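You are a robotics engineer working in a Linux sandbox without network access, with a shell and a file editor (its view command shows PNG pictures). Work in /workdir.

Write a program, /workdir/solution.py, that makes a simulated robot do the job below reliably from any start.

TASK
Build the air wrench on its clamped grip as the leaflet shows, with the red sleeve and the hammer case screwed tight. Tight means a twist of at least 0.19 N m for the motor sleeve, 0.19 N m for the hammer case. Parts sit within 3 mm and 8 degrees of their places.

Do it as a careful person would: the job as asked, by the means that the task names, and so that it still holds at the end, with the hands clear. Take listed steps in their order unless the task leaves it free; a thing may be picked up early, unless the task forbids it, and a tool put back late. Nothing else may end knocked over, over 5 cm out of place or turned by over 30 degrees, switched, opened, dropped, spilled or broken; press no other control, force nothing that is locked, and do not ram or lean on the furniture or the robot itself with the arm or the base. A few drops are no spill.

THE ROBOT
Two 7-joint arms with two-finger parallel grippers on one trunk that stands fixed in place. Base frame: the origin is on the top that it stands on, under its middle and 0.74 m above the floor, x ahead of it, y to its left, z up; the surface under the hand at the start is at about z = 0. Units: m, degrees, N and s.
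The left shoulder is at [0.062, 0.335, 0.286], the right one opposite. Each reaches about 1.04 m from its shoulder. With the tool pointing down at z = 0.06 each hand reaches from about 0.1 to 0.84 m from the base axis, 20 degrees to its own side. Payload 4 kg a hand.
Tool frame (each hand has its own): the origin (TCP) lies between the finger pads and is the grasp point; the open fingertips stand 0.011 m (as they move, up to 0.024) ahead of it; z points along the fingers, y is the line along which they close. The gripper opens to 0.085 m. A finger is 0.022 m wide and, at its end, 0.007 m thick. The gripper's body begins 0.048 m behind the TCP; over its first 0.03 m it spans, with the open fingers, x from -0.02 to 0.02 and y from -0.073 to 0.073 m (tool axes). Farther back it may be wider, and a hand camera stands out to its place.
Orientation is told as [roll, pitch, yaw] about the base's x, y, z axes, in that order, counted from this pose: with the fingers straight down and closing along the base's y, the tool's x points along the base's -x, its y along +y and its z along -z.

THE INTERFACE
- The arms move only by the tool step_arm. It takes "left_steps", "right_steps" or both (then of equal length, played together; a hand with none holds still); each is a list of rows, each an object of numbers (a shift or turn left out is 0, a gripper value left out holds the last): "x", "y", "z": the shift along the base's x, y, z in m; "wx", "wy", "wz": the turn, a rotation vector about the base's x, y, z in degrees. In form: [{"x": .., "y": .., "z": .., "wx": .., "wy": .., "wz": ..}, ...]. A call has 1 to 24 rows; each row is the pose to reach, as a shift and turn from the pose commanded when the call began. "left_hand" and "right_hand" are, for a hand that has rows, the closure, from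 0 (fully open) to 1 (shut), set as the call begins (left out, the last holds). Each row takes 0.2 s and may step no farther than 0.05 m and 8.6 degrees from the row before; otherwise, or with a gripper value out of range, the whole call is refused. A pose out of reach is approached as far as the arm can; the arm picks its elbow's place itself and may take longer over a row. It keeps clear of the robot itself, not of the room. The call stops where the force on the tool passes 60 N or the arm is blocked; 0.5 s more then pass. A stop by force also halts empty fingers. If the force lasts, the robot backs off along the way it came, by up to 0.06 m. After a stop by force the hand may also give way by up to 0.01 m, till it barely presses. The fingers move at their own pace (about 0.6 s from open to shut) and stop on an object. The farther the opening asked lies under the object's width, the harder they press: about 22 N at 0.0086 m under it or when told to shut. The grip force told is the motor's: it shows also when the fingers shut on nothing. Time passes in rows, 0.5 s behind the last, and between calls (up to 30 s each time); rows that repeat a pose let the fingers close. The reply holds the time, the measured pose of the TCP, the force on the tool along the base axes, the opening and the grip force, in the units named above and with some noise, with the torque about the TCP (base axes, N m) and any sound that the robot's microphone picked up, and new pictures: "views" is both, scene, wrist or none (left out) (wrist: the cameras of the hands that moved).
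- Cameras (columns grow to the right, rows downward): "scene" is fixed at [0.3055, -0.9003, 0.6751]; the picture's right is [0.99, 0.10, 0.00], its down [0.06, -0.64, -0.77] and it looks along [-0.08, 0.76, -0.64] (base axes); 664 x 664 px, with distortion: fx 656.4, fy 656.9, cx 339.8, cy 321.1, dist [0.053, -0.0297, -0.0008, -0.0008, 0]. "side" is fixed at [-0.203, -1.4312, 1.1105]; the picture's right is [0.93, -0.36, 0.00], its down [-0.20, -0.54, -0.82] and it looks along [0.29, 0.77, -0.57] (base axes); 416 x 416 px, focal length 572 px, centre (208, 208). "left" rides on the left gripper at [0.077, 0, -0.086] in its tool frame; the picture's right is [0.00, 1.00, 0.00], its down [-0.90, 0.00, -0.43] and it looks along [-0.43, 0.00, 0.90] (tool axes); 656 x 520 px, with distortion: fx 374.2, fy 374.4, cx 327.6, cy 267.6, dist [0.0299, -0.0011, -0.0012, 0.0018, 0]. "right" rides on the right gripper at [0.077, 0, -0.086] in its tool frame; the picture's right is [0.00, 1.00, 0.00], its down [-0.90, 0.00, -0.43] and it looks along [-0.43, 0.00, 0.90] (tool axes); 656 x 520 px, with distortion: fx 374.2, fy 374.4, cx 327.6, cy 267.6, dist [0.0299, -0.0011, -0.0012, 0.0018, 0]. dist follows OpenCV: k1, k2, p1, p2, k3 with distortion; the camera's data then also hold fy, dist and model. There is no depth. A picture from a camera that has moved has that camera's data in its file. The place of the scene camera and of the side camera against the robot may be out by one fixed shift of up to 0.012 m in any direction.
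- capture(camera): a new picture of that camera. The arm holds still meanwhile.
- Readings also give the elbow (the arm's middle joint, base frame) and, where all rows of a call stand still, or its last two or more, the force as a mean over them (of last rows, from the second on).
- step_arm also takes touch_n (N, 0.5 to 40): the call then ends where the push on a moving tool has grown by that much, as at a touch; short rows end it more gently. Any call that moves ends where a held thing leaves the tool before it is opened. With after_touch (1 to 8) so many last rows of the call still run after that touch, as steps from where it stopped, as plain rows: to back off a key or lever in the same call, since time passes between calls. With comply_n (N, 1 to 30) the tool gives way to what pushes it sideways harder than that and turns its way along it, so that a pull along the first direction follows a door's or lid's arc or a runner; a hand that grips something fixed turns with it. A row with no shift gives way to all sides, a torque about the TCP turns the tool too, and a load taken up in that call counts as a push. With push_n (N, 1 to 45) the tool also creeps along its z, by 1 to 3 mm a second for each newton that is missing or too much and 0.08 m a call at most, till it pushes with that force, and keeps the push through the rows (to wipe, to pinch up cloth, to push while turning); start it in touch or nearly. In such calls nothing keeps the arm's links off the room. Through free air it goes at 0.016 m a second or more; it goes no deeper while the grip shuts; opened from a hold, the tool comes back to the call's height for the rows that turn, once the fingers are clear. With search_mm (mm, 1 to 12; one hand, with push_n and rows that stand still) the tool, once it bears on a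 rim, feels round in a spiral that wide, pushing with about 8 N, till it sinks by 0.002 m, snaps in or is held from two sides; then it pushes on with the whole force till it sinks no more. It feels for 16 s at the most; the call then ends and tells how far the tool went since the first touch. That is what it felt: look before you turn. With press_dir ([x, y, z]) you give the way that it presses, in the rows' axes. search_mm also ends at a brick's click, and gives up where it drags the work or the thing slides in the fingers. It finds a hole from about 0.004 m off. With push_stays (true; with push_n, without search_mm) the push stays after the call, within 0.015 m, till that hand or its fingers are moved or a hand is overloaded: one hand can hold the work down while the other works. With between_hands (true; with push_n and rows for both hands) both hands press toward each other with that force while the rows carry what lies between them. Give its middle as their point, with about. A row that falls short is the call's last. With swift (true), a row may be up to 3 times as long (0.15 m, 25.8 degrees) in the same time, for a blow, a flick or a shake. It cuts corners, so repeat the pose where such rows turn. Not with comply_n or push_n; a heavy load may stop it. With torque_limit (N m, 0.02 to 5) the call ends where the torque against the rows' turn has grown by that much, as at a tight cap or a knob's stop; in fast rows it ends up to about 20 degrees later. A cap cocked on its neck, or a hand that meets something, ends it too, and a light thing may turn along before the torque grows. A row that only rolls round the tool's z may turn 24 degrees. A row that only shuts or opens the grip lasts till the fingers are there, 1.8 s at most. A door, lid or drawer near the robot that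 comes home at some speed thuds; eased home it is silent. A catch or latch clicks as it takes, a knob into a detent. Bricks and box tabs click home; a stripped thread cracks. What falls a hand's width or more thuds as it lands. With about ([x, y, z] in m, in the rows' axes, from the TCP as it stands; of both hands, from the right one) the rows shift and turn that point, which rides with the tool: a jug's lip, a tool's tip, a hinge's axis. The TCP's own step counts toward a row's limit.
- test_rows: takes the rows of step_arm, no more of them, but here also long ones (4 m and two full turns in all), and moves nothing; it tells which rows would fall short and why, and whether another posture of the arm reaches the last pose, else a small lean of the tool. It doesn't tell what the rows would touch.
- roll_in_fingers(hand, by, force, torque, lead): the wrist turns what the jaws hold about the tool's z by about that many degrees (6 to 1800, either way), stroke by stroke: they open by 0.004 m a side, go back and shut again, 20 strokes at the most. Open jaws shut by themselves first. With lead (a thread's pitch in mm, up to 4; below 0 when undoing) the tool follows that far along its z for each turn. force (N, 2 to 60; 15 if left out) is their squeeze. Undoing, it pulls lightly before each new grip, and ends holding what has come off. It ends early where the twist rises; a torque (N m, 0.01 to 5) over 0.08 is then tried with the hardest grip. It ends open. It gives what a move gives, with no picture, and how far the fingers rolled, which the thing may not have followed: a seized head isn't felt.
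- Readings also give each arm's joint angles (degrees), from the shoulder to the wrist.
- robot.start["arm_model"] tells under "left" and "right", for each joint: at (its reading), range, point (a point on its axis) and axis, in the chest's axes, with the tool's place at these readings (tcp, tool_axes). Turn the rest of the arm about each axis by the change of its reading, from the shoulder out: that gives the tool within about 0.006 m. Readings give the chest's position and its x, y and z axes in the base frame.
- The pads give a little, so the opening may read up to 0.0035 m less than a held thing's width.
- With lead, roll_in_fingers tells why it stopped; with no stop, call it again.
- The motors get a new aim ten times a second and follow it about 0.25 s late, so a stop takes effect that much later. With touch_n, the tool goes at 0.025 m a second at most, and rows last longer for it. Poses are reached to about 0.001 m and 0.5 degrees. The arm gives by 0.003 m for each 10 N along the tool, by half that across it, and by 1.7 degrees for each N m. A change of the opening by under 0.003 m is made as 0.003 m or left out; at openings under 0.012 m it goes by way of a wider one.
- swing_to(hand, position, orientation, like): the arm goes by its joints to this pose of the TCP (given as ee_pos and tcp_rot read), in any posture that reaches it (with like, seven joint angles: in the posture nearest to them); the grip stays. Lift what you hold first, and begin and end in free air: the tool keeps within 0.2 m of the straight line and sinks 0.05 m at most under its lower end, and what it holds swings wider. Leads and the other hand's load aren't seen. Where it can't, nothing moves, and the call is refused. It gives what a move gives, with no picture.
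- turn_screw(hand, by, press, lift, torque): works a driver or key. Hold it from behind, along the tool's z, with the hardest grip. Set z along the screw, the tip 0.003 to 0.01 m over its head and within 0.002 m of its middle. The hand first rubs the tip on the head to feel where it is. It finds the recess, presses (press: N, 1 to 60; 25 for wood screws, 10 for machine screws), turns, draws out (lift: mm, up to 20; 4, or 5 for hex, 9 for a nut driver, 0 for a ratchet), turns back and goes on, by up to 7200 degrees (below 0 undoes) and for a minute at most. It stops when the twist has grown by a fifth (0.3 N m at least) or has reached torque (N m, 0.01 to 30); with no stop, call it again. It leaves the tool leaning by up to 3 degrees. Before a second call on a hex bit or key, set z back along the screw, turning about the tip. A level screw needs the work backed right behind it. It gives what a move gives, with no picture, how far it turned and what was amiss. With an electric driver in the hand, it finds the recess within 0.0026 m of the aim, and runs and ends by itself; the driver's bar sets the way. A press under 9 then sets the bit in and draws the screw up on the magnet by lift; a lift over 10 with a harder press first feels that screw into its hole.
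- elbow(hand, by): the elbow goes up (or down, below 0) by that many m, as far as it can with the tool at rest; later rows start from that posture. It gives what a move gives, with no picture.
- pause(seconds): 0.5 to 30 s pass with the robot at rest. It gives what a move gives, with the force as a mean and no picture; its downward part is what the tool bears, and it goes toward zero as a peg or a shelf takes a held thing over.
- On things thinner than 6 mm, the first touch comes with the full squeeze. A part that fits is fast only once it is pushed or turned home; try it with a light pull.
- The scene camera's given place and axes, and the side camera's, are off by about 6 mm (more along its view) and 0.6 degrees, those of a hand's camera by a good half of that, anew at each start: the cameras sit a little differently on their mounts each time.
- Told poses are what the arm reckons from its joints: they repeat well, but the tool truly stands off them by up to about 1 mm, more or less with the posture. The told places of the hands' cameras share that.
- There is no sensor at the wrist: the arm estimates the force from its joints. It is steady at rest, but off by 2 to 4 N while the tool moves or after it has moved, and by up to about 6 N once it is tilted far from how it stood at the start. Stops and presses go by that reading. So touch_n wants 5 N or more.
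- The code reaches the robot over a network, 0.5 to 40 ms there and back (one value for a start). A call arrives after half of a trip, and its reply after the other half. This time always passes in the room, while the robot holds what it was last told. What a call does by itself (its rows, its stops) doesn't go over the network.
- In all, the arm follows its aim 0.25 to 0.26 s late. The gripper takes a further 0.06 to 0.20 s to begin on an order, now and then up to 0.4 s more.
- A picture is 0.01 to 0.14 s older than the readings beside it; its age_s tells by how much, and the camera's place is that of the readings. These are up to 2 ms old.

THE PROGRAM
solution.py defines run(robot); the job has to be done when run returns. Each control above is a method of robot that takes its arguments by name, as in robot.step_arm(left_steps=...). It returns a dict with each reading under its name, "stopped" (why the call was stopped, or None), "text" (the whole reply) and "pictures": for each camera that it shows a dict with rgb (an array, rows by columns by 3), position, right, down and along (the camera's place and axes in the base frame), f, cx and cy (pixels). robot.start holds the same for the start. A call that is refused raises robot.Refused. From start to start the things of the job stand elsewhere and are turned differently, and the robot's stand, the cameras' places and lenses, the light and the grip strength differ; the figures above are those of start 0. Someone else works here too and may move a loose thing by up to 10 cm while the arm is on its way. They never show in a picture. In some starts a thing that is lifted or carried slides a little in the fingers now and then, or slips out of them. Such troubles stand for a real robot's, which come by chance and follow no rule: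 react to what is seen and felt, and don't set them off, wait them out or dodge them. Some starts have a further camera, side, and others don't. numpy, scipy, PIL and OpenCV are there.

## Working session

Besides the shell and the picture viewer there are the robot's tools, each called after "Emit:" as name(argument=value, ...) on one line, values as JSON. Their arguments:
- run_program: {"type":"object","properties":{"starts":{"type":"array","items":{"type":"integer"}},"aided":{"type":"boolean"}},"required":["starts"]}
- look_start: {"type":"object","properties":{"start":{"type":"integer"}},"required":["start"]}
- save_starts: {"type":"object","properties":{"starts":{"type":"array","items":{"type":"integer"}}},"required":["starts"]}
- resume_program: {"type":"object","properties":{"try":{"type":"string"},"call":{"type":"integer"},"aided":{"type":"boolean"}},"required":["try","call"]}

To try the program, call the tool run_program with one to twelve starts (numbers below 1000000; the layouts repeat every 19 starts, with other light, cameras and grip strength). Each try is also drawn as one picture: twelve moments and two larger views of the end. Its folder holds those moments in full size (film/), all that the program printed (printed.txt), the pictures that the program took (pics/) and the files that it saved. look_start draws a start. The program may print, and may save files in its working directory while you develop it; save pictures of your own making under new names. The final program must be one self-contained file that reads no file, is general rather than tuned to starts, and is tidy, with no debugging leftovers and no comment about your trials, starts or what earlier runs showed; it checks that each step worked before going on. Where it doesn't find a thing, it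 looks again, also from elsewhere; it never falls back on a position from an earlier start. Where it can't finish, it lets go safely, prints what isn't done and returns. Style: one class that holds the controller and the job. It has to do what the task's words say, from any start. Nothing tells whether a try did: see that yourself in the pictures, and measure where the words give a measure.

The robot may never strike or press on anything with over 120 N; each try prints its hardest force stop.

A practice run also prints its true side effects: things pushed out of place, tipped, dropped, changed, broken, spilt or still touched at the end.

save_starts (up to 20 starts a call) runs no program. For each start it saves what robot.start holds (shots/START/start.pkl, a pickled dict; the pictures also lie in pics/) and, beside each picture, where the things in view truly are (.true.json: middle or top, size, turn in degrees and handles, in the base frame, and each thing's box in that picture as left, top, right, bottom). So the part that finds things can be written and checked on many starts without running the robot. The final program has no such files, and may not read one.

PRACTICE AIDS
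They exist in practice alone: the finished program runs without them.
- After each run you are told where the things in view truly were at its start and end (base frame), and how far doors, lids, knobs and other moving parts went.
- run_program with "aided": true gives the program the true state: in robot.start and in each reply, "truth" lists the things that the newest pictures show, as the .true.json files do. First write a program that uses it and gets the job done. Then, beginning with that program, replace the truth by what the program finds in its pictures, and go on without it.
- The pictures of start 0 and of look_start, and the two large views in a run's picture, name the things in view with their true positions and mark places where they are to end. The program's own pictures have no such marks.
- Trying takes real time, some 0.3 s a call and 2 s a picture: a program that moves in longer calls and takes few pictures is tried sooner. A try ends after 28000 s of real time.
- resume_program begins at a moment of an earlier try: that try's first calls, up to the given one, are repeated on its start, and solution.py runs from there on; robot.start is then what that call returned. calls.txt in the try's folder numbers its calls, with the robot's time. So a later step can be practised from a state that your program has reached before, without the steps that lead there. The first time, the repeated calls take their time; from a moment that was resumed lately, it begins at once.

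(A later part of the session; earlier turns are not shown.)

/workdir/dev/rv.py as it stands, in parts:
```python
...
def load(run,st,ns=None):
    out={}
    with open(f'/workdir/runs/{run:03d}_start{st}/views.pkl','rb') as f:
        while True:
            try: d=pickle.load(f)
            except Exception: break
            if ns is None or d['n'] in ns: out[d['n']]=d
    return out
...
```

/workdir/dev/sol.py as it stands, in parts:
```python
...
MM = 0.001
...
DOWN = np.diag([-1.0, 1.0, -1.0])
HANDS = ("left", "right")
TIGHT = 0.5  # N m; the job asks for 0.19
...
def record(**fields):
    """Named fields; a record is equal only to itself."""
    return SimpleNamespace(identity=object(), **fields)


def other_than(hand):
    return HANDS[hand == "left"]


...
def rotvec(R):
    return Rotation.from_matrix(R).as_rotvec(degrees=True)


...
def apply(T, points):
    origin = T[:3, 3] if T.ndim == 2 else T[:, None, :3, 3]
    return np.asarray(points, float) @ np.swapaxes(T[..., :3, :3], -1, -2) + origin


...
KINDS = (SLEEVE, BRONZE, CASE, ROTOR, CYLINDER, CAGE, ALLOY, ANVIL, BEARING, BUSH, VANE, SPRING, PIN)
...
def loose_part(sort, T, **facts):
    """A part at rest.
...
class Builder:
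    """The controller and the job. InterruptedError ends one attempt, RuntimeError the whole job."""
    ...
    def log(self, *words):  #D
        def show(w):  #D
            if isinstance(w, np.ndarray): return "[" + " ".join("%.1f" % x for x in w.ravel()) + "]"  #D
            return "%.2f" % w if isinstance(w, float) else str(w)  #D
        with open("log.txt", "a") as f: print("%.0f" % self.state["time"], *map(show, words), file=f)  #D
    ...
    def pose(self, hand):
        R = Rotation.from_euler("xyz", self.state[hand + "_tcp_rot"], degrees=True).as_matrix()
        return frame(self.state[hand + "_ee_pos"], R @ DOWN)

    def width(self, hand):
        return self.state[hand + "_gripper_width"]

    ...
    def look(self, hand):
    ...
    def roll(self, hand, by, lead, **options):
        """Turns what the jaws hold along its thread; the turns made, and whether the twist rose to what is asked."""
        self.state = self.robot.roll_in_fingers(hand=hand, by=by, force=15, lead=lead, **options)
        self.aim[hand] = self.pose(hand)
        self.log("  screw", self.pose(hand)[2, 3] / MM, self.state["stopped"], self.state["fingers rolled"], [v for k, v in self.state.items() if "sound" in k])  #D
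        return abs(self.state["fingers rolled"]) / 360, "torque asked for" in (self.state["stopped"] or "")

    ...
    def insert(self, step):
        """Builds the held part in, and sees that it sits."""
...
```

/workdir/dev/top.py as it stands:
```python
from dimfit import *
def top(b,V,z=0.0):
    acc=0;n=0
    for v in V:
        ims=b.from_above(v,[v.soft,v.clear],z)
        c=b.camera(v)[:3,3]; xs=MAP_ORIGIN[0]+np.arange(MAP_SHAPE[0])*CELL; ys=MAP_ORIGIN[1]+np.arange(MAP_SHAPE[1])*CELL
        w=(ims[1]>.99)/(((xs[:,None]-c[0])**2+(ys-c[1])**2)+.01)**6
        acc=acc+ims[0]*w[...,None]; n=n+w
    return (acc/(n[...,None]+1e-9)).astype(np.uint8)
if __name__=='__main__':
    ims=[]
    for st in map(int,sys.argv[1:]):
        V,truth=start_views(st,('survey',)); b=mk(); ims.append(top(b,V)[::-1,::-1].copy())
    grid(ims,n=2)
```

```bash
cd /workdir/dev; cat ../src/16_steps.py ../src/10_shapes.py; for f in ../runs/021_*/log.txt; do echo $f | cut -c9-21; awk '/PICK anvil/{f=1} f' $f | grep "  in \|search\|screw\|SQUARE\|check" | cut -c1-110; done; python3 rv.py 21 4006 106 107 108 99
```

```text
# ------------------------------------------------------------- the leaflet

def step(sort, z, entry, host, yaw=0, at=(0, 0), free=None, across=90, outside=0, pitches=(0,), lead=0, rides=False):
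    """One part's seat in the grip's frame, and the way in.

    From the level entry on it may touch something; at the level free it is let go to slide home, or screwed.
    host is the earlier step that it is lined up with; if it rides on that, it turns with it.
    across bounds the angle between the jaws' travel and the handle, outside keeps the tool off the axis,
    and lead is the pitch of its thread.
    """
    return record(sort=sort, seat=frame(np.array([*at, z]) * MM, turn(Z, yaw)), entry=entry * MM, host=host,
                  free=(free or z) * MM, bears=bool(lead or not free), across=across, outside=outside * MM,
                  pitches=pitches, lead=lead, rides=rides, done=False)


def leaflet():
    bearing = step(BEARING, 36.5, 40.5, None, across=20)
    bronze = step(BRONZE, 40.5, 101, None, 90, across=20)
    rotor = step(ROTOR, 40.3, 52.5, bronze)
    cylinder = step(CYLINDER, 52.5, 101, rotor, 90, across=50)
    vanes = [step(VANE, 52.5, 92.5, rotor, yaw, 14.4 * turn(Z, yaw)[:2, 0], free=74, outside=18, rides=True)
             for yaw in range(0, 360, 60)]
    alloy = step(ALLOY, 92.5, 122.5, rotor, 90, across=50)
    upper = step(BEARING, 98.5, 122.5, alloy, free=100.5)
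    sleeve = step(SLEEVE, 32.5, 105, alloy, free=37, lead=1.5)
    cage = step(CAGE, 108.5, 122.5, upper, 90)
    pins = [step(PIN, 123, 152.5, cage, at=(0, y), free=136, rides=True) for y in (-15.55, 15.55)]
    bush = step(BUSH, 122.5, 152.5, cage, free=148)
    spring = step(SPRING, 134.5, 152.5, cage, free=143.5)
    anvil = step(ANVIL, 125.5, 153, cage, 90, pitches=(40, 45, 50, 55))
    case = step(CASE, 106.5, 207, cage, free=111.5, lead=1.5)
    return [bearing, bronze, rotor, cylinder, *vanes, alloy, upper, sleeve, cage, *pins, bush, spring, anvil, case]
# ------------------------------------------------------------------ shapes

def shape(tubes, edges, sides=None, **facts):
    """A body for the cameras: tubes that hide, fixed edges, and tubes with straight outlines."""
    return record(tubes=tubes, edges=np.vstack(edges),
                  sides=tubes if sides is None else sides, **facts)


def skin(tubes):
    """Points all over the outside of some tubes."""
    points = []
    for outer, bottom, top, _, x, y in tubes:
        rings = [(outer, z) for z in np.linspace(bottom, top, int((top - bottom) / 1.4) + 2)]
        rings += [(r, z) for r in np.arange(0.3, outer, 1.4) for z in (bottom, top)]
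        for r, z in rings:
            a = np.linspace(0, 2 * np.pi, int(4.5 * r) + 4)
            points.append(np.c_[x + r * np.cos(a), y + r * np.sin(a), 0 * a + z])
    return np.vstack(points) * MM


def fingertip(width):
    """How far the fingertips stand ahead of the TCP at this opening."""
    return 0.0109 + 0.94 * (math.sqrt(0.05715 ** 2 - (width / 2 - 0.0049) ** 2) - 0.043)


def finger_hulls(width):
    """Convex pieces of the gripper that its own camera sees, in the tool frame."""
    tip, gap = fingertip(width), width / 2
    hulls = [corners((-0.02, -0.042, -0.08), (0.02, 0.042, -0.048))]
    for side in ([1, 1, 1], [1, -1, 1]):
        link = np.vstack([corners((-0.015, gap + 0.005, tip - 0.052), (0.015, gap + 0.032, tip - 0.042)),
                          corners((-0.02, 0.005, -0.09), (0.02, 0.072, -0.07))])
        hulls += [corners((-0.011, gap, tip - 0.038), (0.011, gap + 0.0075, tip)) * side,
                  corners((-0.011, gap, tip - 0.045), (0.011, gap + 0.0135, tip - 0.007)) * side,
                  link * side]
    return hulls


def finger_skin(opening, width):
    """Points on both fingers while they close from an opening to a width, in the tool frame."""
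    gap, tip = opening / 2 / MM, fingertip(width) / MM
    finger = np.vstack([box_skin((-11, gap - 2, tip - 14), (11, gap + 7.5, tip), 4),
                        box_skin((-11, gap + 4, tip - 40), (11, gap + 13.5, tip - 7), 6),
                        box_skin((-15, gap + 5, tip - 55), (15, gap + 32, tip - 39), 8),
                        box_skin((-20, gap - 2, tip - 54), (20, gap + 14, tip - 42), 8)])
    return np.vstack([finger, finger * [1, -1, 1]])


def hand_skin():
    """Points on the palm, the cameras and the wrist, in the tool frame."""
    a = np.radians(np.arange(0, 360, 20))
    rings = [np.c_[r * np.cos(a), r * np.sin(a), 0 * a - back] * MM
             for r, backs in ((38, range(103, 170, 15)), (48, range(170, 360, 20))) for back in backs]
    return np.vstack(rings + [box_skin(low, high, 14) for low, high in (
        ((-20, -42, -103), (20, 42, -48)), ((-20, -72, -90), (20, 72, -62)), ((40, -15, -116), (97, 15, -80)),
        ((35, -45, -170), (82, 45, -137)), ((-56, -18, -122), (-33, 18, -83)))])


def grip_shape():
    """The clamped grip: x along the handle, z from the bench."""
    tubes = [tube(29.9, 0, 32), tube(25.3, 0, 36), tube(25.3, 36, 40.5, 15.4)]
    tubes += [tube(2, 40, 100, 0, 0, y) for y in (-24, 24)]
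    tubes += [tube(17, 0, 33, 0, x) for x in range(42, 120, 12)]
    tubes += [tube(10, 0, 38, 0, 96, y) for y in (-23, -8, 8, 23)]
    edges = [ring(29.9, 32.1), ring(25.33, 40.5), ring(15.38, 40.5), line((-40, -35, 6), (-40, 35, 6))]
    for side in (-1, 1):
        edges += [ring(5.2, 8, -32, 37 * side), ring(5.2, 8, 136, 37 * side), ring(6.1, 39.6, 96, 23 * side),
                  line((-35, 45.8 * side, 6), (125, 45.8 * side, 6))]
    tops = [np.mgrid[x0:x1:1.4, y0:y1:1.4, z:z + 1].reshape(3, -1).T * MM for x0, x1, y0, y1, z in (
        (-41, 145, -46, 47, 6), (25, 135, -17, 18, 38), (85, 107, -31, 32, 44))]
    bolts = [tube(5.2, 6, 12, 0, x, y) for x in (-32, 136) for y in (-37, 37)]
    inlet = [tube(7, 12, 27, 0, x) for x in range(135, 158, 7)]
    return shape(tubes, edges, [tube(1.94, 42, 93, 0, 0, y) for y in (-24, 24)],
                 skin=np.vstack([skin(tubes + bolts + inlet), *tops]))


def pad_shape(side):
    """The light side face of an open finger pad, with spots that are light and dark, in the tool frame."""
    edges = [line((11, y * side, -24), (11, y * side, 7)) for y in (44.35, 49.45)]
    edges += [line((11, 44.8 * side, z), (11, 49 * side, z), 12) for z in (-25.86, 8.4)]

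    def spots(ys, top, end):
        sides = [line((11, y * side, -24), (11, y * side, top)) for y in ys]
        return np.vstack(sides + [line((11, 45 * side, end), (11, 49 * side, end), 8)])[:, :3]

    return shape([], edges, light=spots((45, 48.8), 6, -25.2), dark=spots((43.7, 50.2), -2, -26.6))


GRIP, PADS, HAND_SKIN = grip_shape(), (pad_shape(-1), pad_shape(1)), hand_skin()

# The robot's own stand as balls (x, y, z, radius): the trunk with its foot, and the two arms' bases.
STAND = np.array([[0, 0, z, 0.045 if z < 0.09 else 0.025] for z in np.arange(0.02, 0.9, 0.03)]
                 + [[0.06, y, z, 0.047] for y in (-0.33, 0.33) for z in np.arange(0.02, 0.3, 0.03)])


# ------------------------------------------------------------------- parts

021_start4001
944   in True 125.91 want 125.50 [-0.5 -0.6] [0.4 -3.0 0.1]
948   check 0.26 0.00 else 0.12 4.00 colour True
1024   in True 111.54 want 111.50 [-0.3 0.3] [2.4 -1.5 1.4]
1088   screw 165.80 None 950.00 []
1113   screw 165.90 the twist at the wrist rose to the torque asked for 119.00 []
1136 SQUARE left 10 0.40 0.31 [0.0 -0.8 0.0]
1174 SQUARE left 2 0.38 0.38 [0.4 -0.8 0.0]
021_start4002
966   in True 126.23 want 125.50 [0.2 -0.1] [1.5 0.9 -1.0]
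972   check 0.37 0.00 else 0.17 5.00 colour True
1065   in True 112.10 want 111.50 [-0.3 0.3] [0.9 -0.1 1.5]
1127   screw 165.80 None 880.00 []
1162   screw 165.20 the twist at the wrist rose to the torque asked for 197.00 []
1183 SQUARE left 0 0.37 0.37 [-0.4 0.0 0.0]
021_start4003
1137   in False 125.21 want 125.50 [-0.1 -0.2] [0.7 -2.8 3.1]
1143   check 0.38 1.00 else 0.36 4.00 colour True
1249   in False 111.14 want 111.50 [-0.8 0.1] [-1.3 0.3 7.1]
1311   screw 165.10 None 920.00 []
1337   screw 164.50 the twist at the wrist rose to the torque asked for 143.00 []
1361 SQUARE left 4 0.37 0.36 [0.0 0.0 0.0]
021_start4004
1086   in True 125.36 want 125.50 [0.4 0.5] [-2.4 -1.8 2.5]
1091   check 0.42 1.00 else 0.19 9.00 colour True
1159   in True 110.67 want 111.50 [-0.7 0.1] [-3.4 -0.7 -0.1]
1226   screw 164.90 None 960.00 []
1252   screw 164.00 the twist at the wrist rose to the torque asked for 119.00 []
1275 SQUARE right 0 0.39 0.39 [0.0 0.0 0.0]
021_start4005
1017   in False 126.04 want 125.50 [-0.8 0.0] [0.8 0.7 6.1]
1023   check 0.38 -2.00 else 0.35 4.00 colour True
1096   in True 110.83 want 111.50 [-0.5 -0.4] [1.4 -0.1 2.0]
1164   screw 166.60 None 930.00 []
1191   screw 166.30 the twist at the wrist rose to the torque asked for 143.00 []
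1215 SQUARE right -2 0.36 0.35 [0.4 0.4 0.0]
021_start4006
880   in True 127.53 want 125.50 [0.6 -0.3] [0.9 0.4 0.9]
884   check 0.29 1.00 else 0.12 4.00 colour True
1004   in True 117.98 want 111.50 [0.2 -0.6] [-0.2 0.4 -2.0]
1014   search 115.69 stopped in row 3 (right hand): it sank and bears again, or is held from two sides; the co
1015   in True 115.29 want 111.50 [-1.5 0.0] [1.1 0.6 -1.6]
1032   search 114.79 None ion: [0.0001, 0.0002, 0.2859]
1033   in False 111.20 want 111.50 [-2.2 -0.3] [5.5 -5.2 14.0]
1101   screw 160.90 None 960.00 []
1126   screw 161.00 the twist at the wrist rose to the torque asked for 119.00 []
1150 SQUARE right 2 0.38 0.37 [-0.4 -0.4 0.0]
021_start4007
1010   in True 125.42 want 125.50 [-0.8 -0.4] [0.6 -0.7 -0.9]
1014   check 0.44 1.00 else 0.21 4.00 colour True
1086   in True 111.25 want 111.50 [-0.3 0.4] [-0.4 -1.1 0.2]
1154   screw 164.80 None 930.00 []
1180   screw 164.90 the twist at the wrist rose to the torque asked for 153.00 []
1206 SQUARE right -4 0.37 0.36 [0.0 -0.4 0.0]
021_start4008
858   in True 125.86 want 125.50 [0.7 -0.5] [1.2 -0.3 2.8]
862   check 0.44 0.00 else 0.21 8.00 colour True
962   in False 111.33 want 111.50 [-0.0 -0.2] [-1.4 3.1 4.9]
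1024   screw 166.20 None 920.00 []
1050   screw 166.80 the twist at the wrist rose to the torque asked for 143.00 []
1075 SQUARE left -16 0.38 0.30 [0.4 -0.4 0.0]
1109 SQUARE left 2 0.37 0.36 [0.4 -0.8 0.0]
021_start4009
833   in False 125.41 want 125.50 [-0.7 -0.1] [-1.2 1.5 2.7]
839   check 0.42 1.00 else 0.19 9.00 colour True
906   in True 113.94 want 111.50 [-0.1 0.3] [-0.1 -0.6 -0.9]
974   screw 166.80 None 960.00 []
1014   screw 166.60 the twist at the wrist rose to the torque asked for 281.00 []
1038 SQUARE right -2 0.41 0.40 [0.4 0.0 0.0]
021_start4010
1239   in True 125.47 want 125.50 [-0.5 -0.4] [-0.5 1.0 1.6]
1243   check 0.40 1.00 else 0.20 4.00 colour True
1344   in True 110.13 want 111.50 [0.1 1.3] [1.3 -0.1 1.4]
1406   screw 164.10 None 920.00 []
1432   screw 164.30 the twist at the wrist rose to the torque asked for 143.00 []
1456 SQUARE left 2 0.36 0.36 [-0.8 -0.4 0.0]
021_start4011
1034   in True 125.56 want 125.50 [-0.3 -0.1] [-0.8 -2.4 -1.3]
1039   check 0.34 -1.00 else 0.14 9.00 colour True
1106   in True 113.41 want 111.50 [0.3 0.1] [0.4 -0.1 -0.4]
1170   screw 168.00 None 920.00 []
1240   screw 167.40 the twist at the wrist rose to the torque asked for 344.00 []
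1263 SQUARE right -2 0.39 0.38 [0.0 -0.8 0.0]
021_start4012
```

View /workdir/my/a.png

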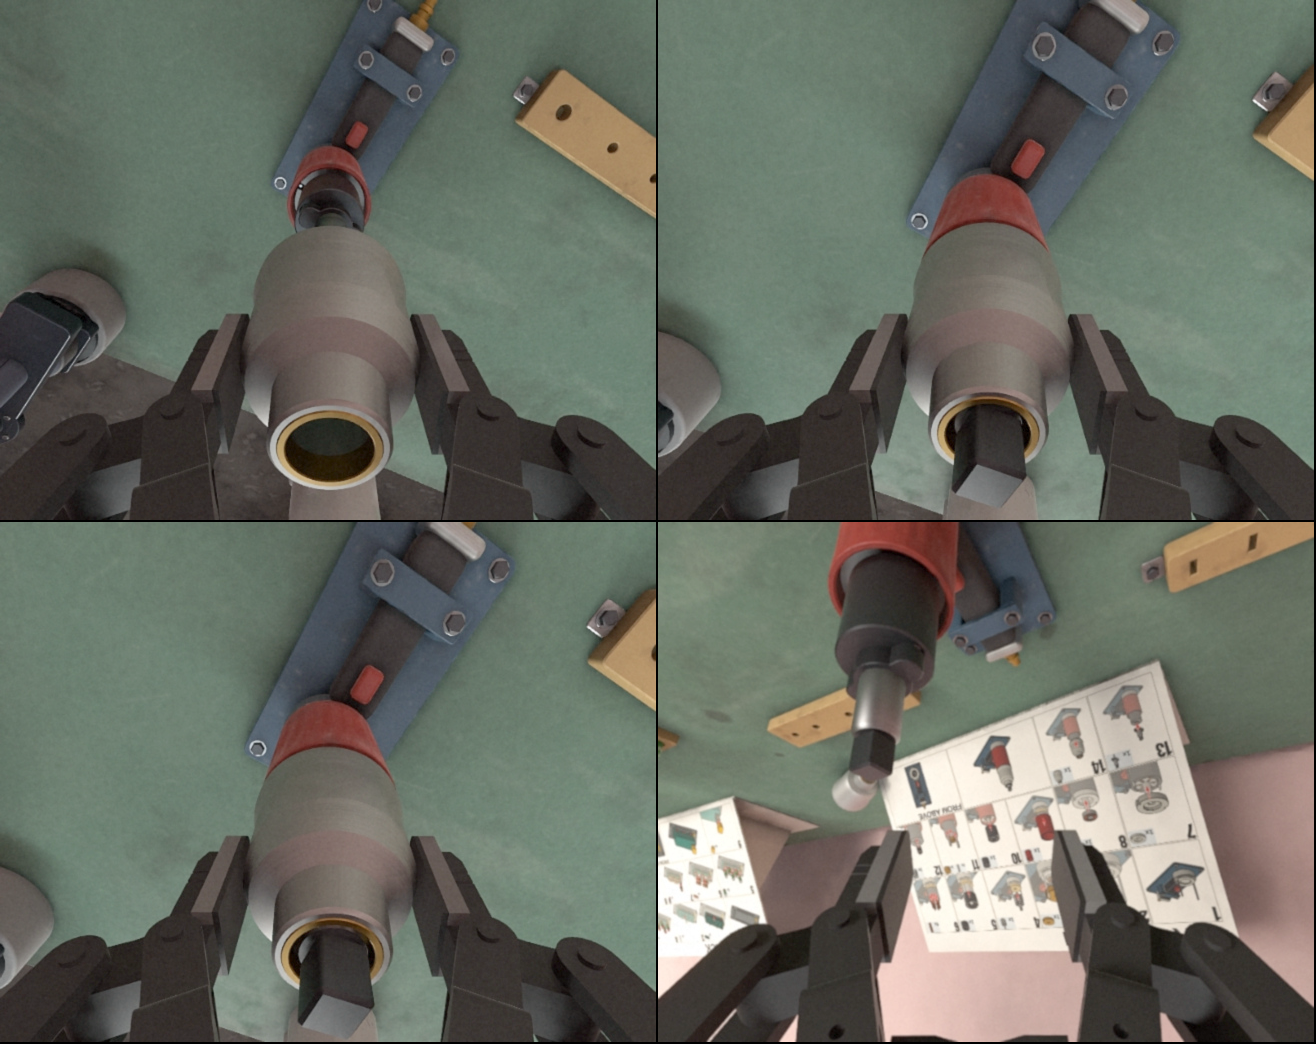

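```bash
cd /workdir/dev; awk '/PICK cage/{f=1} /PICK anvil/{f=0} f' ../runs/021_start4008/log.txt | grep -v "swing\|trim\|look" | cut -c1-150; grep -n -i "roll" ../runs/021_start4008/calls.txt | head; tail -5 ../runs/021_start4008/calls.txt | cut -c1-200; grep -h "LADDER" -A2 ../runs/018_start900001/log.txt | cut -c1-420 | head -8
```

```text
650 PICK cage 0.00 [138.9 38.4 21.2] right 44.00 [250.0 0.0 0.0] 0.49 57.00 None
663   seen cage 0.48 [-0.3 0.6 0.0] [0.0 0.0 0.2]
663   wider cage 0.48 [-0.3 0.6 0.0] [0.0 0.0 0.2]
667   at [0.5 0.9 0.2] False False
668   shut 43.60 [-1.0 -0.2 0.1] [0.8 0.8 2.0]
676   sight 0.65 [-0.0 0.1 0.0] [0.0 0.0 0.0]
676   held 0.51 1
681   in True 108.65 want 108.50 [-0.1 0.1] [-0.5 -0.2 -2.0]
686   check 0.51 1.00 else 0.27 4.00 colour True
686 PICK pin 0.00 [373.7 -383.7 14.0] right 8.00 [170.0 0.0 0.0] 0.48 21.00 None
693   seen pin 0.54 [-0.3 -0.1 0.0] [0.0 0.0 0.0]
695   at [0.0 -0.4 -0.5] False False
696   shut 7.90 [-0.1 -0.4 -0.4] [0.2 -0.9 1.5]
703   sight 0.72 [0.3 -0.0 0.0] [0.0 0.0 0.4]
706   in False 135.85 want 136.00 [-0.5 0.0] [1.1 0.3 1.2]
710   check 0.45 1.00 else 0.31 4.00 colour 0.93
710 PICK pin 0.00 [268.7 -443.4 14.0] right 8.00 [150.0 -15.0 0.0] 5.22 21.00 [320.0 40.0 14.0]
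717   seen pin 0.45 [-0.6 0.3 0.0] [0.0 0.0 0.0]
720   at [-0.3 0.5 0.3] False False
721   shut 7.90 [-0.7 0.2 0.4] [0.6 0.2 2.8]
734   down True [0.0 -0.2 0.2] [0.0 -1.5 2.7]
736 PICK pin 0.00 [320.0 40.0 14.0] right 8.00 [150.0 0.0 0.0] 0.03 21.00 None
740   seen pin 0.54 [0.6 0.7 0.0] [0.0 0.0 0.0]
742   at [-0.0 0.1 -0.2] False False
743   shut 7.90 [0.0 0.2 -0.1] [0.6 0.4 0.7]
749   sight 0.65 [0.1 0.3 0.0] [0.0 0.0 -2.2]
754   in False 136.55 want 136.00 [-0.5 0.1] [0.9 -0.4 2.7]
758   check 0.45 0.00 else 0.29 4.00 colour 0.93
758 PICK bush 0.00 [635.5 -290.5 5.4] right 18.00 [300.0 0.0 0.0] 1.09 31.00 None
768   seen bush 0.44 [-0.2 0.2 0.0] [0.0 0.0 0.0]
770   at [0.1 0.2 -0.2] False False
771   shut 18.20 [-0.2 -0.2 -0.2] [0.1 -1.9 2.8]
781   sight 0.71 [0.3 0.1 0.0] [0.0 0.0 0.0]
781   held 0.43 1
784   in False 148.55 want 148.00 [0.0 -0.1] [0.0 -1.4 2.0]
788   check 0.38 -1.00 else 0.25 19.00 colour 0.56
788 PICK spring 0.00 [233.8 16.1 8.4] right 16.60 [240.0 0.0 0.0] 0.02 29.60 None
792   seen spring 0.31 [-1.5 0.3 0.0] [0.0 0.0 0.0]
792   wider spring 0.31 [-1.5 0.3 0.0] [0.0 0.0 0.0]
792   wider spring 0.31 [-1.5 0.3 0.0] [0.0 0.0 0.0]
794   at [-0.2 0.1 -0.2] False False
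795   shut 16.80 [0.0 0.2 -0.0] [0.0 -1.4 2.9]
801   sight 0.70 [0.1 0.2 0.0] [0.0 0.0 0.0]
804   in False 143.75 want 143.50 [0.2 -0.0] [0.4 -0.1 2.4]
808   check 0.35 -1.00 else 0.30 4.00 colour 0.69
351:351 622.7 s roll_in_fingers
352:352 648.1 s roll_in_fingers
556:556 1023.8 s roll_in_fingers
557:557 1049.5 s roll_in_fingers
580 1099.2 s swing_to
581 1099.2 s capture
582 1109.0 s swing_to
583 1109.0 s capture
584 1115.1 s swing_to
1086   LADDER 0.45
1097   screw 104.30 the twist at the wrist rose to the torque asked for 1.00 []
1097    ight_joint angles: [76.1, 29.5, 20.9, 111.7, -15.5, 41.7, -111.9] | right_elbow: [0.1162, -0.1278, 0.651] | chest position: [0.0001, 0.0002, 0.2857] | chest axes: [[1.0, 0.0, 0.0], [0.0, 1.0, 0.0], [0.0, 0.0, 1.0]] | fingers rolled: 1.0 | strokes: 2 | stopped: the twist at the wrist rose to the torque asked for
--
1117   LADDER 0.60
1129   screw 104.50 the twist at the wrist rose to the torque asked for 10.00 []
1129    ht_joint angles: [77.9, 29.9, 23.5, 111.6, -17.4, 42.4, -119.7] | right_elbow: [0.1099, -0.1241, 0.6489] | chest position: [0.0001, 0.0002, 0.2857] | chest axes: [[1.0, 0.0, 0.0], [0.0, 1.0, 0.0], [0.0, 0.0, 1.0]] | fingers rolled: 10.0 | strokes: 2 | stopped: the twist at the wrist rose to the torque asked for
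--
```

View /workdir/runs/021_start4008/film.png

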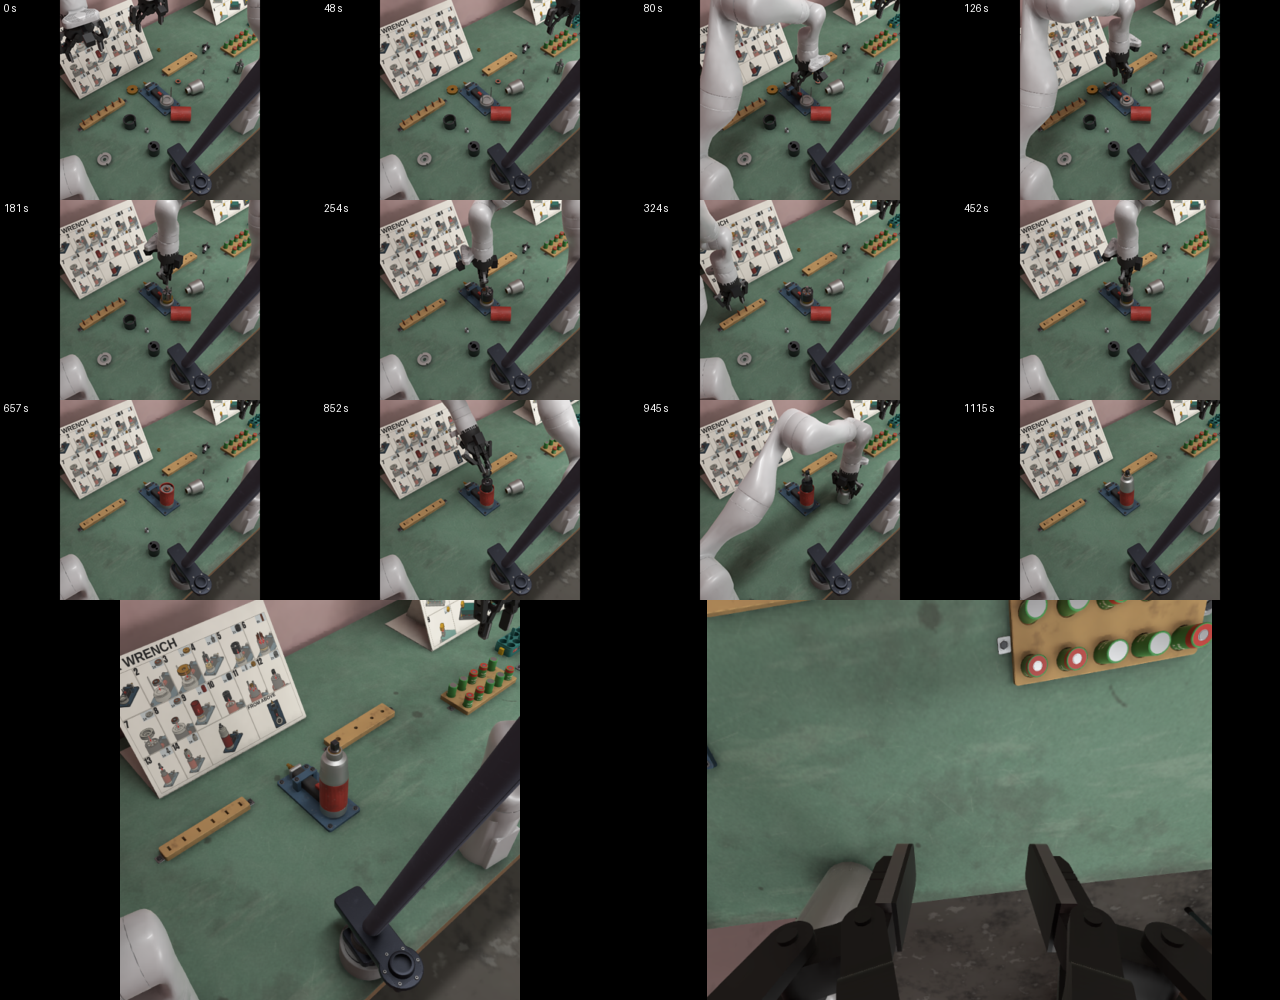

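```bash
cd /workdir/dev; for s in 4006 4008 4001; do grep -B9 "roll_in" ../runs/021_start$s/calls.txt | tail -12 | tr '\n' ';'; echo; done; cat posetest.py | head -30; grep -n "class FakeRobot" -A28 plantest.py dry.py | head -60; python3 - <<'E'
import pickle
f=open('/workdir/runs/020_start1203/views.pkl','rb')
while True:
    try: d=pickle.load(f)
    except Exception: break
print(d['truth'][:3])
E
```

```text
--;565 995.8 s step_arm;566 1001.2 s step_arm;567 1003.9 s step_arm;568 1003.9 s capture;569 1013.6 s step_arm;570 1014.7 s step_arm;571 1014.8 s capture;572 1031.9 s step_arm;573 1033.1 s step_arm;574 1100.7 s roll_in_fingers;575 1125.9 s roll_in_fingers;
--;547 947.0 s step_arm;548 948.3 s step_arm;549 950.2 s swing_to;550 951.3 s step_arm;551 951.3 s capture;552 952.9 s step_arm;553 953.6 s step_arm;554 958.9 s step_arm;555 961.8 s step_arm;556 1023.8 s roll_in_fingers;557 1049.5 s roll_in_fingers;
--;542 1007.9 s step_arm;543 1010.0 s step_arm;544 1011.3 s step_arm;545 1013.4 s swing_to;546 1014.3 s step_arm;547 1014.3 s capture;548 1015.8 s step_arm;549 1021.1 s step_arm;550 1024.2 s step_arm;551 1087.9 s roll_in_fingers;552 1113.2 s roll_in_fingers;
from plantest import *
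import random, copy, os
def cached(st):
    f=f'/tmp/setup{st}.pkl'
    b=Builder(FakeRobot(st)); b.mount={h:N0.copy() for h in HANDS}; b.log=lambda *a:None
    if not os.path.exists(f):
        a=setup(st); pickle.dump((a.grip,a.room,a.wood,a.rest,[(p.sort.name,p.T) for p in a.parts]),open(f,'wb'))
    b.grip,b.room,b.wood,b.rest,P=pickle.load(open(f,'rb')); K={k.name:k for k in KINDS}
    b.parts=[loose_part(K[n],T) for n,T in P]; return b
def trial(st,sort,way,rng,box=(0.15,0.55,-0.35,0.35)):
    b=cached(st); k=[i for i,s in enumerate(b.steps) if s.sort is sort][0]
    for s in b.steps[:k]:
        s.done=True
        p=next((p for p in b.parts if p.sort is s.sort),None)
        if p: b.parts.remove(p)
    b.parts=[p for p in b.parts if p.sort is not sort]
    H=grown(b.heights(),0.004)
    while True:
        T=frame([rng.uniform(*box[:2]),rng.uniform(*box[2:]),b.bench])@spin(rng.uniform(0,360))@way.T@spin(rng.uniform(0,360)*(sort.rolls and not way.ring))
        p=loose_part(sort,T); p.T=shifted(T,Z*(b.bench-points_of(p)[:,2].min()))
        if H[cells_of(points_of(p))].max()==0: break
    b.parts.append(p); o=[]; s=b.steps[k]
    def co(p,k,s):
        o.append('%s %s w%d p%d s%d %.1f%s'%(p.sort.name[:4],k.hand[0],k.hold.width*1e3,k.grasp[1],k.grasp[2],k.cost,'>%d'%np.degrees(np.arccos(k.target.T[2,2].clip(-1,1))) if k.target else ''))
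        b.parts.remove(p)
        if k.target: b.parts.append(k.target)
        else: s.done=True
    b.carry_out=co; b.seek=lambda s:None
    try:
        for _ in range(6):
plantest.py:3:class FakeRobot:
plantest.py-4-    def __init__(s,st): s.start=pickle.load(open(f'../shots/{st}/start.pkl','rb'))
plantest.py-5-def setup(st):
plantest.py-6-    V,truth=start_views(st,('survey',)); b=Builder(FakeRobot(st)); b.mount={h:N0.copy() for h in HANDS}; b.log=lambda *a:None
plantest.py-7-    g=b.find_grip(V); b.grip={h:g for h in HANDS}; b.take_stock(V); return b
plantest.py-8-if __name__=='__main__':
plantest.py-9-  for st in map(int,sys.argv[1:]):
plantest.py-10-    t0=time.time(); b=setup(st); o='%.0fs %s'%(time.time()-t0,[k.name for k in b.wanted()]); t0=time.time()
plantest.py-11-    def co(p,k,s):
plantest.py-12-        global o
plantest.py-13-        if k.target or k.cost>3: o+=' | %s %s w%d p%d s%d %.1f%s'%(p.sort.name[:4],k.hand[0],k.hold.width*1e3,k.grasp[1],k.grasp[2],k.cost,'>%d'%np.degrees(np.arccos(k.target.T[2,2].clip(-1,1))) if k.target else '')
plantest.py-14-        b.parts.remove(p)
plantest.py-15-        if k.target: b.parts.append(k.target)
plantest.py-16-        else: s.done=True
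plantest.py-17-    b.carry_out=co; b.seek=lambda s:None
plantest.py-18-    while not b.make_room(): pass
plantest.py-19-    o+=' ||'
plantest.py-20-    for s in b.steps:
plantest.py-21-        try:
plantest.py-22-            for _ in range(6):
plantest.py-23-                if b.advance(s): break
plantest.py-24-            else: o+=' LOOP'; s.done=True
plantest.py-25-        except Exception as e:
plantest.py-26-            if not isinstance(e,(InterruptedError,RuntimeError)): raise
plantest.py-27-            o+=' | NONE '+s.sort.name; s.done=True; b.trail=None
plantest.py-28-    print(st,'%.0fs'%(time.time()-t0),o,flush=True)
[{'name': 'sealed bearing', 'centre': [0.302, -0.125, 0.105], 'size': [0.028, 0.028, 0.01], 'yaw': 36.0, 'tilt': 0, 'foot_top_z': [0.1, 0.11]}, {'name': 'sealed bearing', 'centre': [0.302, -0.124, 0.043], 'size': [0.028, 0.028, 0.01], 'yaw': -56.0, 'tilt': 0, 'foot_top_z': [0.038, 0.048]}, {'name': 'bronze end plate', 'centre': [0.302, -0.124, 0.048], 'size': [0.051, 0.052, 0.012], 'yaw': -81.0, 'tilt': 0, 'foot_top_z': [0.042, 0.054]}]
```

```bash
cd /workdir/dev; cat > exp.py <<'E'
import sys, pickle
sys.path.insert(0,'/workdir/dev')
from sol import *
def revive(robot,run,st,n):
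    class R:
        start=pickle.load(open('/workdir/shots/0/start.pkl','rb'))
    b=Builder(R); b.robot=robot; b.state={**R.start,**robot.start}; b.aim={h:b.pose(h) for h in HANDS}
    D={}
    with open(f'/workdir/runs/{run:03d}_start{st}/views.pkl','rb') as f:
        while True:
            try: d=pickle.load(f)
            except Exception: break
            if d['n'] in (15,n): D[d['n']]=d
    d=D[n]; b.room,b.wood=D[15]['room']; b.mount=d['mount']; b.grip=d['grip']; KN={k.name:k for k in KINDS}
    for s,(nm,seat) in zip(b.steps,d['stack']): s.done=True; s.seat=seat
    b.parts=[loose_part(KN[nm],T) for nm,_,T in d['parts']]
    if d['held']:
        nm,T,_,hand=d['held']; s=KN[nm]; b.held=record(hand=hand,sort=s,T=T,hold=s.holds[0],sure=True,pivot=apply(T,s.holds[0].centre)); b.parked={other_than(hand)}
    return b
def truth(b):
    return ' | '.join('%s %s y%d t%d'%(t['name'].split()[-1],np.round(np.array(t['centre'])*1e3).astype(int),t['yaw'],t['tilt']) for t in b.state.get('truth') or [] if t['name'].split()[-1] in('anvil','case','cage','rotor'))
E
cat > ../solution.py <<'E'
import sys
sys.path.insert(0,'/workdir/dev')
from exp import *
def run(robot):
    b=revive(robot,21,4008,103); hand=b.held.hand; G=b.grip[hand]
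    b.log('held',b.held.T[:3,3]/MM,rotvec(b.held.T[:3,:3]@DOWN)); b.held=None
    b.look(hand); b.log('T',truth(b))
    for k in range(30):
        turns,tight=b.roll(hand,48,1.5,torque=TIGHT); P=b.pose(hand)
        b.look(hand); b.log('T',(P[:3,3]-G[:3,3])/MM,rotvec(P[:3,:3]@DOWN),b.width(hand)/MM,truth(b))
        if k==0: print(b.state['text'][-900:])
        if tight: break
E
```

```text
(no output)
```

Emit:
resume_program(try="021_start4008", call=555, aided=true)

```text
start 4008: the program ran to its end; ended at 1227 s after 47 calls; force stops 0; side effects: none; picture: runs/022_start4008/film.png
truly, at the start (base frame, m): sealed bearing middle [0.078, -0.009, 0.005], turned -109.0 degrees; sealed bearing middle [0.39, -0.245, 0.005], turned -3.0 degrees; bronze end plate middle [0.459, -0.039, 0.006], turned 68.0 degrees; vane rotor middle [0.291, -0.53, 0.041], turned -87.0 degrees; motor cylinder middle [0.297, 0.058, 0.02], turned 30.0 degrees; vane middle [0.39, 0.216, 0.023], turned 9.0 degrees; vane middle [0.396, 0.181, 0.023], turned 9.0 degrees; vane middle [0.401, 0.147, 0.023], turned 9.0 degrees; vane middle [0.407, 0.112, 0.023], turned 9.0 degrees; vane middle [0.412, 0.077, 0.023], turned 9.0 degrees; vane middle [0.418, 0.043, 0.023], turned 9.0 degrees; alloy end plate middle [0.208, 0.211, 0.006], turned 178.0 degrees; hammer cage middle [0.139, 0.039, 0.022], turned -167.0 degrees; cam bush middle [0.635, -0.291, 0.006], turned 178.0 degrees; hammer pin middle [0.373, -0.384, 0.015], turned 176.0 degrees; hammer pin middle [0.268, -0.443, 0.015], turned 90.0 degrees
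truly, at the end (base frame, m): sealed bearing middle [0.302, -0.124, 0.105], turned -99.0 degrees; sealed bearing middle [0.302, -0.125, 0.043], turned -43.0 degrees; bronze end plate middle [0.302, -0.125, 0.048], turned 99.0 degrees; vane rotor middle [0.302, -0.125, 0.082], turned -23.0 degrees; motor cylinder middle [0.302, -0.125, 0.074], turned 99.0 degrees; vane middle [0.294, -0.114, 0.074], turned -54.0 degrees; vane middle [0.289, -0.126, 0.074], turned -173.0 degrees; vane middle [0.297, -0.137, 0.074], turned -114.0 degrees; vane middle [0.31, -0.136, 0.074], turned -53.0 degrees; vane middle [0.307, -0.113, 0.074], turned 66.0 degrees; vane middle [0.317, -0.123, 0.074], turned 7.0 degrees; alloy end plate middle [0.303, -0.124, 0.1], turned -81.0 degrees; hammer cage middle [0.303, -0.125, 0.132], turned 99.0 degrees; cam bush middle [0.303, -0.124, 0.13], turned 92.0 degrees; hammer pin middle [0.3, -0.109, 0.139], turned 163.0 degrees; cam spring middle [0.303, -0.124, 0.145], turned 137.0 degrees
taken
```

```bash
cd /workdir/dev; grep -v look ../runs/022_start4008/log.txt | cut -c1-230; cat ../runs/022_start4008/printed.txt | tail -22; python3 rv.py 22 4008 1 2 3 12 20 24
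```

```text
962 held [0.1 0.0 56.7] [0.0 0.0 90.0]
962 T rotor [ 302 -125   82] y-23 t0 | cage [ 303 -125  132] y99 t0
968   screw 164.50 None 48.00 []
968 T [-0.3 -0.1 163.9] [0.0 0.0 71.2] 68.60 rotor [ 302 -125   82] y-23 t0 | cage [ 303 -125  132] y99 t0
974   screw 164.30 None 48.00 []
974 T [-0.1 -0.1 163.7] [0.0 0.0 23.0] 68.60 rotor [ 302 -125   82] y-23 t0 | cage [ 303 -125  132] y99 t0
980   screw 164.10 None 48.00 []
980 T [-0.1 -0.1 163.5] [-0.0 -0.1 -24.9] 68.60 rotor [ 302 -125   82] y-23 t0 | cage [ 303 -125  132] y99 t0
986   screw 164.00 None 48.00 []
986 T [-0.0 -0.1 163.4] [-0.1 -0.0 -73.2] 68.60 rotor [ 302 -125   82] y-23 t0 | cage [ 303 -125  132] y99 t0
998   screw 163.80 None 48.00 []
998 T [0.1 -0.2 163.2] [0.1 0.1 -66.1] 68.60 rotor [ 302 -125   82] y-23 t0 | cage [ 303 -125  132] y99 t0
1010   screw 163.60 None 48.00 []
1010 T [-0.0 0.1 163.0] [0.4 0.1 -69.3] 68.00 rotor [ 302 -125   82] y-23 t0 | cage [ 303 -125  132] y99 t0
1023   screw 163.20 None 48.00 []
1023 T [-0.0 -0.2 162.6] [0.5 -0.0 -62.2] 69.30 rotor [ 302 -125   82] y-23 t0 | cage [ 303 -125  132] y99 t0
1035   screw 163.70 None 48.00 []
1035 T [0.1 -0.5 163.1] [0.7 -0.1 -65.3] 68.60 rotor [ 302 -125   82] y-23 t0 | cage [ 303 -125  132] y99 t0
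1047   screw 164.30 None 48.00 []
1047 T [1.0 -0.7 163.7] [0.8 -0.2 -68.3] 68.00 rotor [ 302 -125   82] y-23 t0 | cage [ 303 -125  132] y99 t0
1060   screw 164.40 None 48.00 []
1060 T [0.2 -0.3 163.8] [0.8 -0.3 -61.6] 68.60 rotor [ 302 -125   82] y-23 t0 | cage [ 303 -125  132] y99 t0
1072   screw 164.70 None 48.00 []
1072 T [-0.2 0.0 164.1] [0.5 -0.6 -64.8] 68.60 rotor [ 302 -125   82] y-23 t0 | cage [ 303 -125  132] y99 t0
1085   screw 164.20 None 48.00 []
1085 T [-0.2 -0.3 163.6] [0.7 -0.6 -67.7] 68.60 rotor [ 302 -125   82] y-23 t0 | cage [ 303 -125  132] y99 t0
1097   screw 164.00 None 48.00 []
1097 T [-0.1 -0.1 163.4] [0.6 -0.8 -60.7] 68.60 rotor [ 302 -125   82] y-23 t0 | cage [ 303 -125  132] y99 t0
1110   screw 164.30 None 48.00 []
1110 T [-0.8 0.8 163.7] [0.5 -1.0 -63.7] 68.00 rotor [ 302 -125   82] y-23 t0 | cage [ 303 -125  132] y99 t0
1122   screw 164.30 None 48.00 []
1122 T [-0.8 0.4 163.7] [0.3 -0.9 -66.6] 68.60 rotor [ 302 -125   82] y-23 t0 | cage [ 303 -125  132] y99 t0
1134   screw 164.50 None 48.00 []
1134 T [-1.2 0.9 163.9] [0.3 -1.1 -69.7] 68.00 rotor [ 302 -125   82] y-23 t0 | cage [ 303 -125  132] y99 t0
1147   screw 165.00 None 48.00 []
1147 T [-0.7 0.6 164.4] [0.1 -1.4 -62.7] 69.30 rotor [ 302 -125   82] y-23 t0 | cage [ 303 -125  132] y99 t0
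1159   screw 165.10 None 48.00 []
1159 T [-0.3 0.6 164.5] [-0.2 -1.4 -65.7] 68.60 rotor [ 302 -125   82] y-23 t0 | cage [ 303 -125  132] y99 t0
1171   screw 164.90 None 48.00 []
1171 T [-0.4 0.6 164.3] [0.2 -1.7 -68.5] 68.00 rotor [ 302 -125   82] y-23 t0 | cage [ 303 -125  132] y99 t0
1184   screw 164.80 None 48.00 []
1184 T [-0.9 -0.3 164.2] [-0.1 -1.5 -61.6] 68.60 rotor [ 302 -125   82] y-23 t0 | cage [ 303 -125  132] y99 t0
1196   screw 165.00 None 48.00 []
1196 T [-0.5 0.1 164.4] [0.1 -1.8 -64.5] 68.60 rotor [ 302 -125   82] y-23 t0 | cage [ 303 -125  132] y99 t0
1208   screw 164.60 None 48.00 []
1208 T [-0.0 0.0 164.0] [0.2 -1.9 -67.6] 68.60 rotor [ 302 -125   82] y-23 t0 | cage [ 303 -125  132] y99 t0
1227   screw 165.00 the twist at the wrist rose to the torque asked for 11.00 []
1227 T [-0.1 0.2 164.4] [-0.6 -1.5 -37.3] 68.60 rotor [ 302 -125   82] y-23 t0 | cage [ 303 -125  132] y99 t0
taken
```

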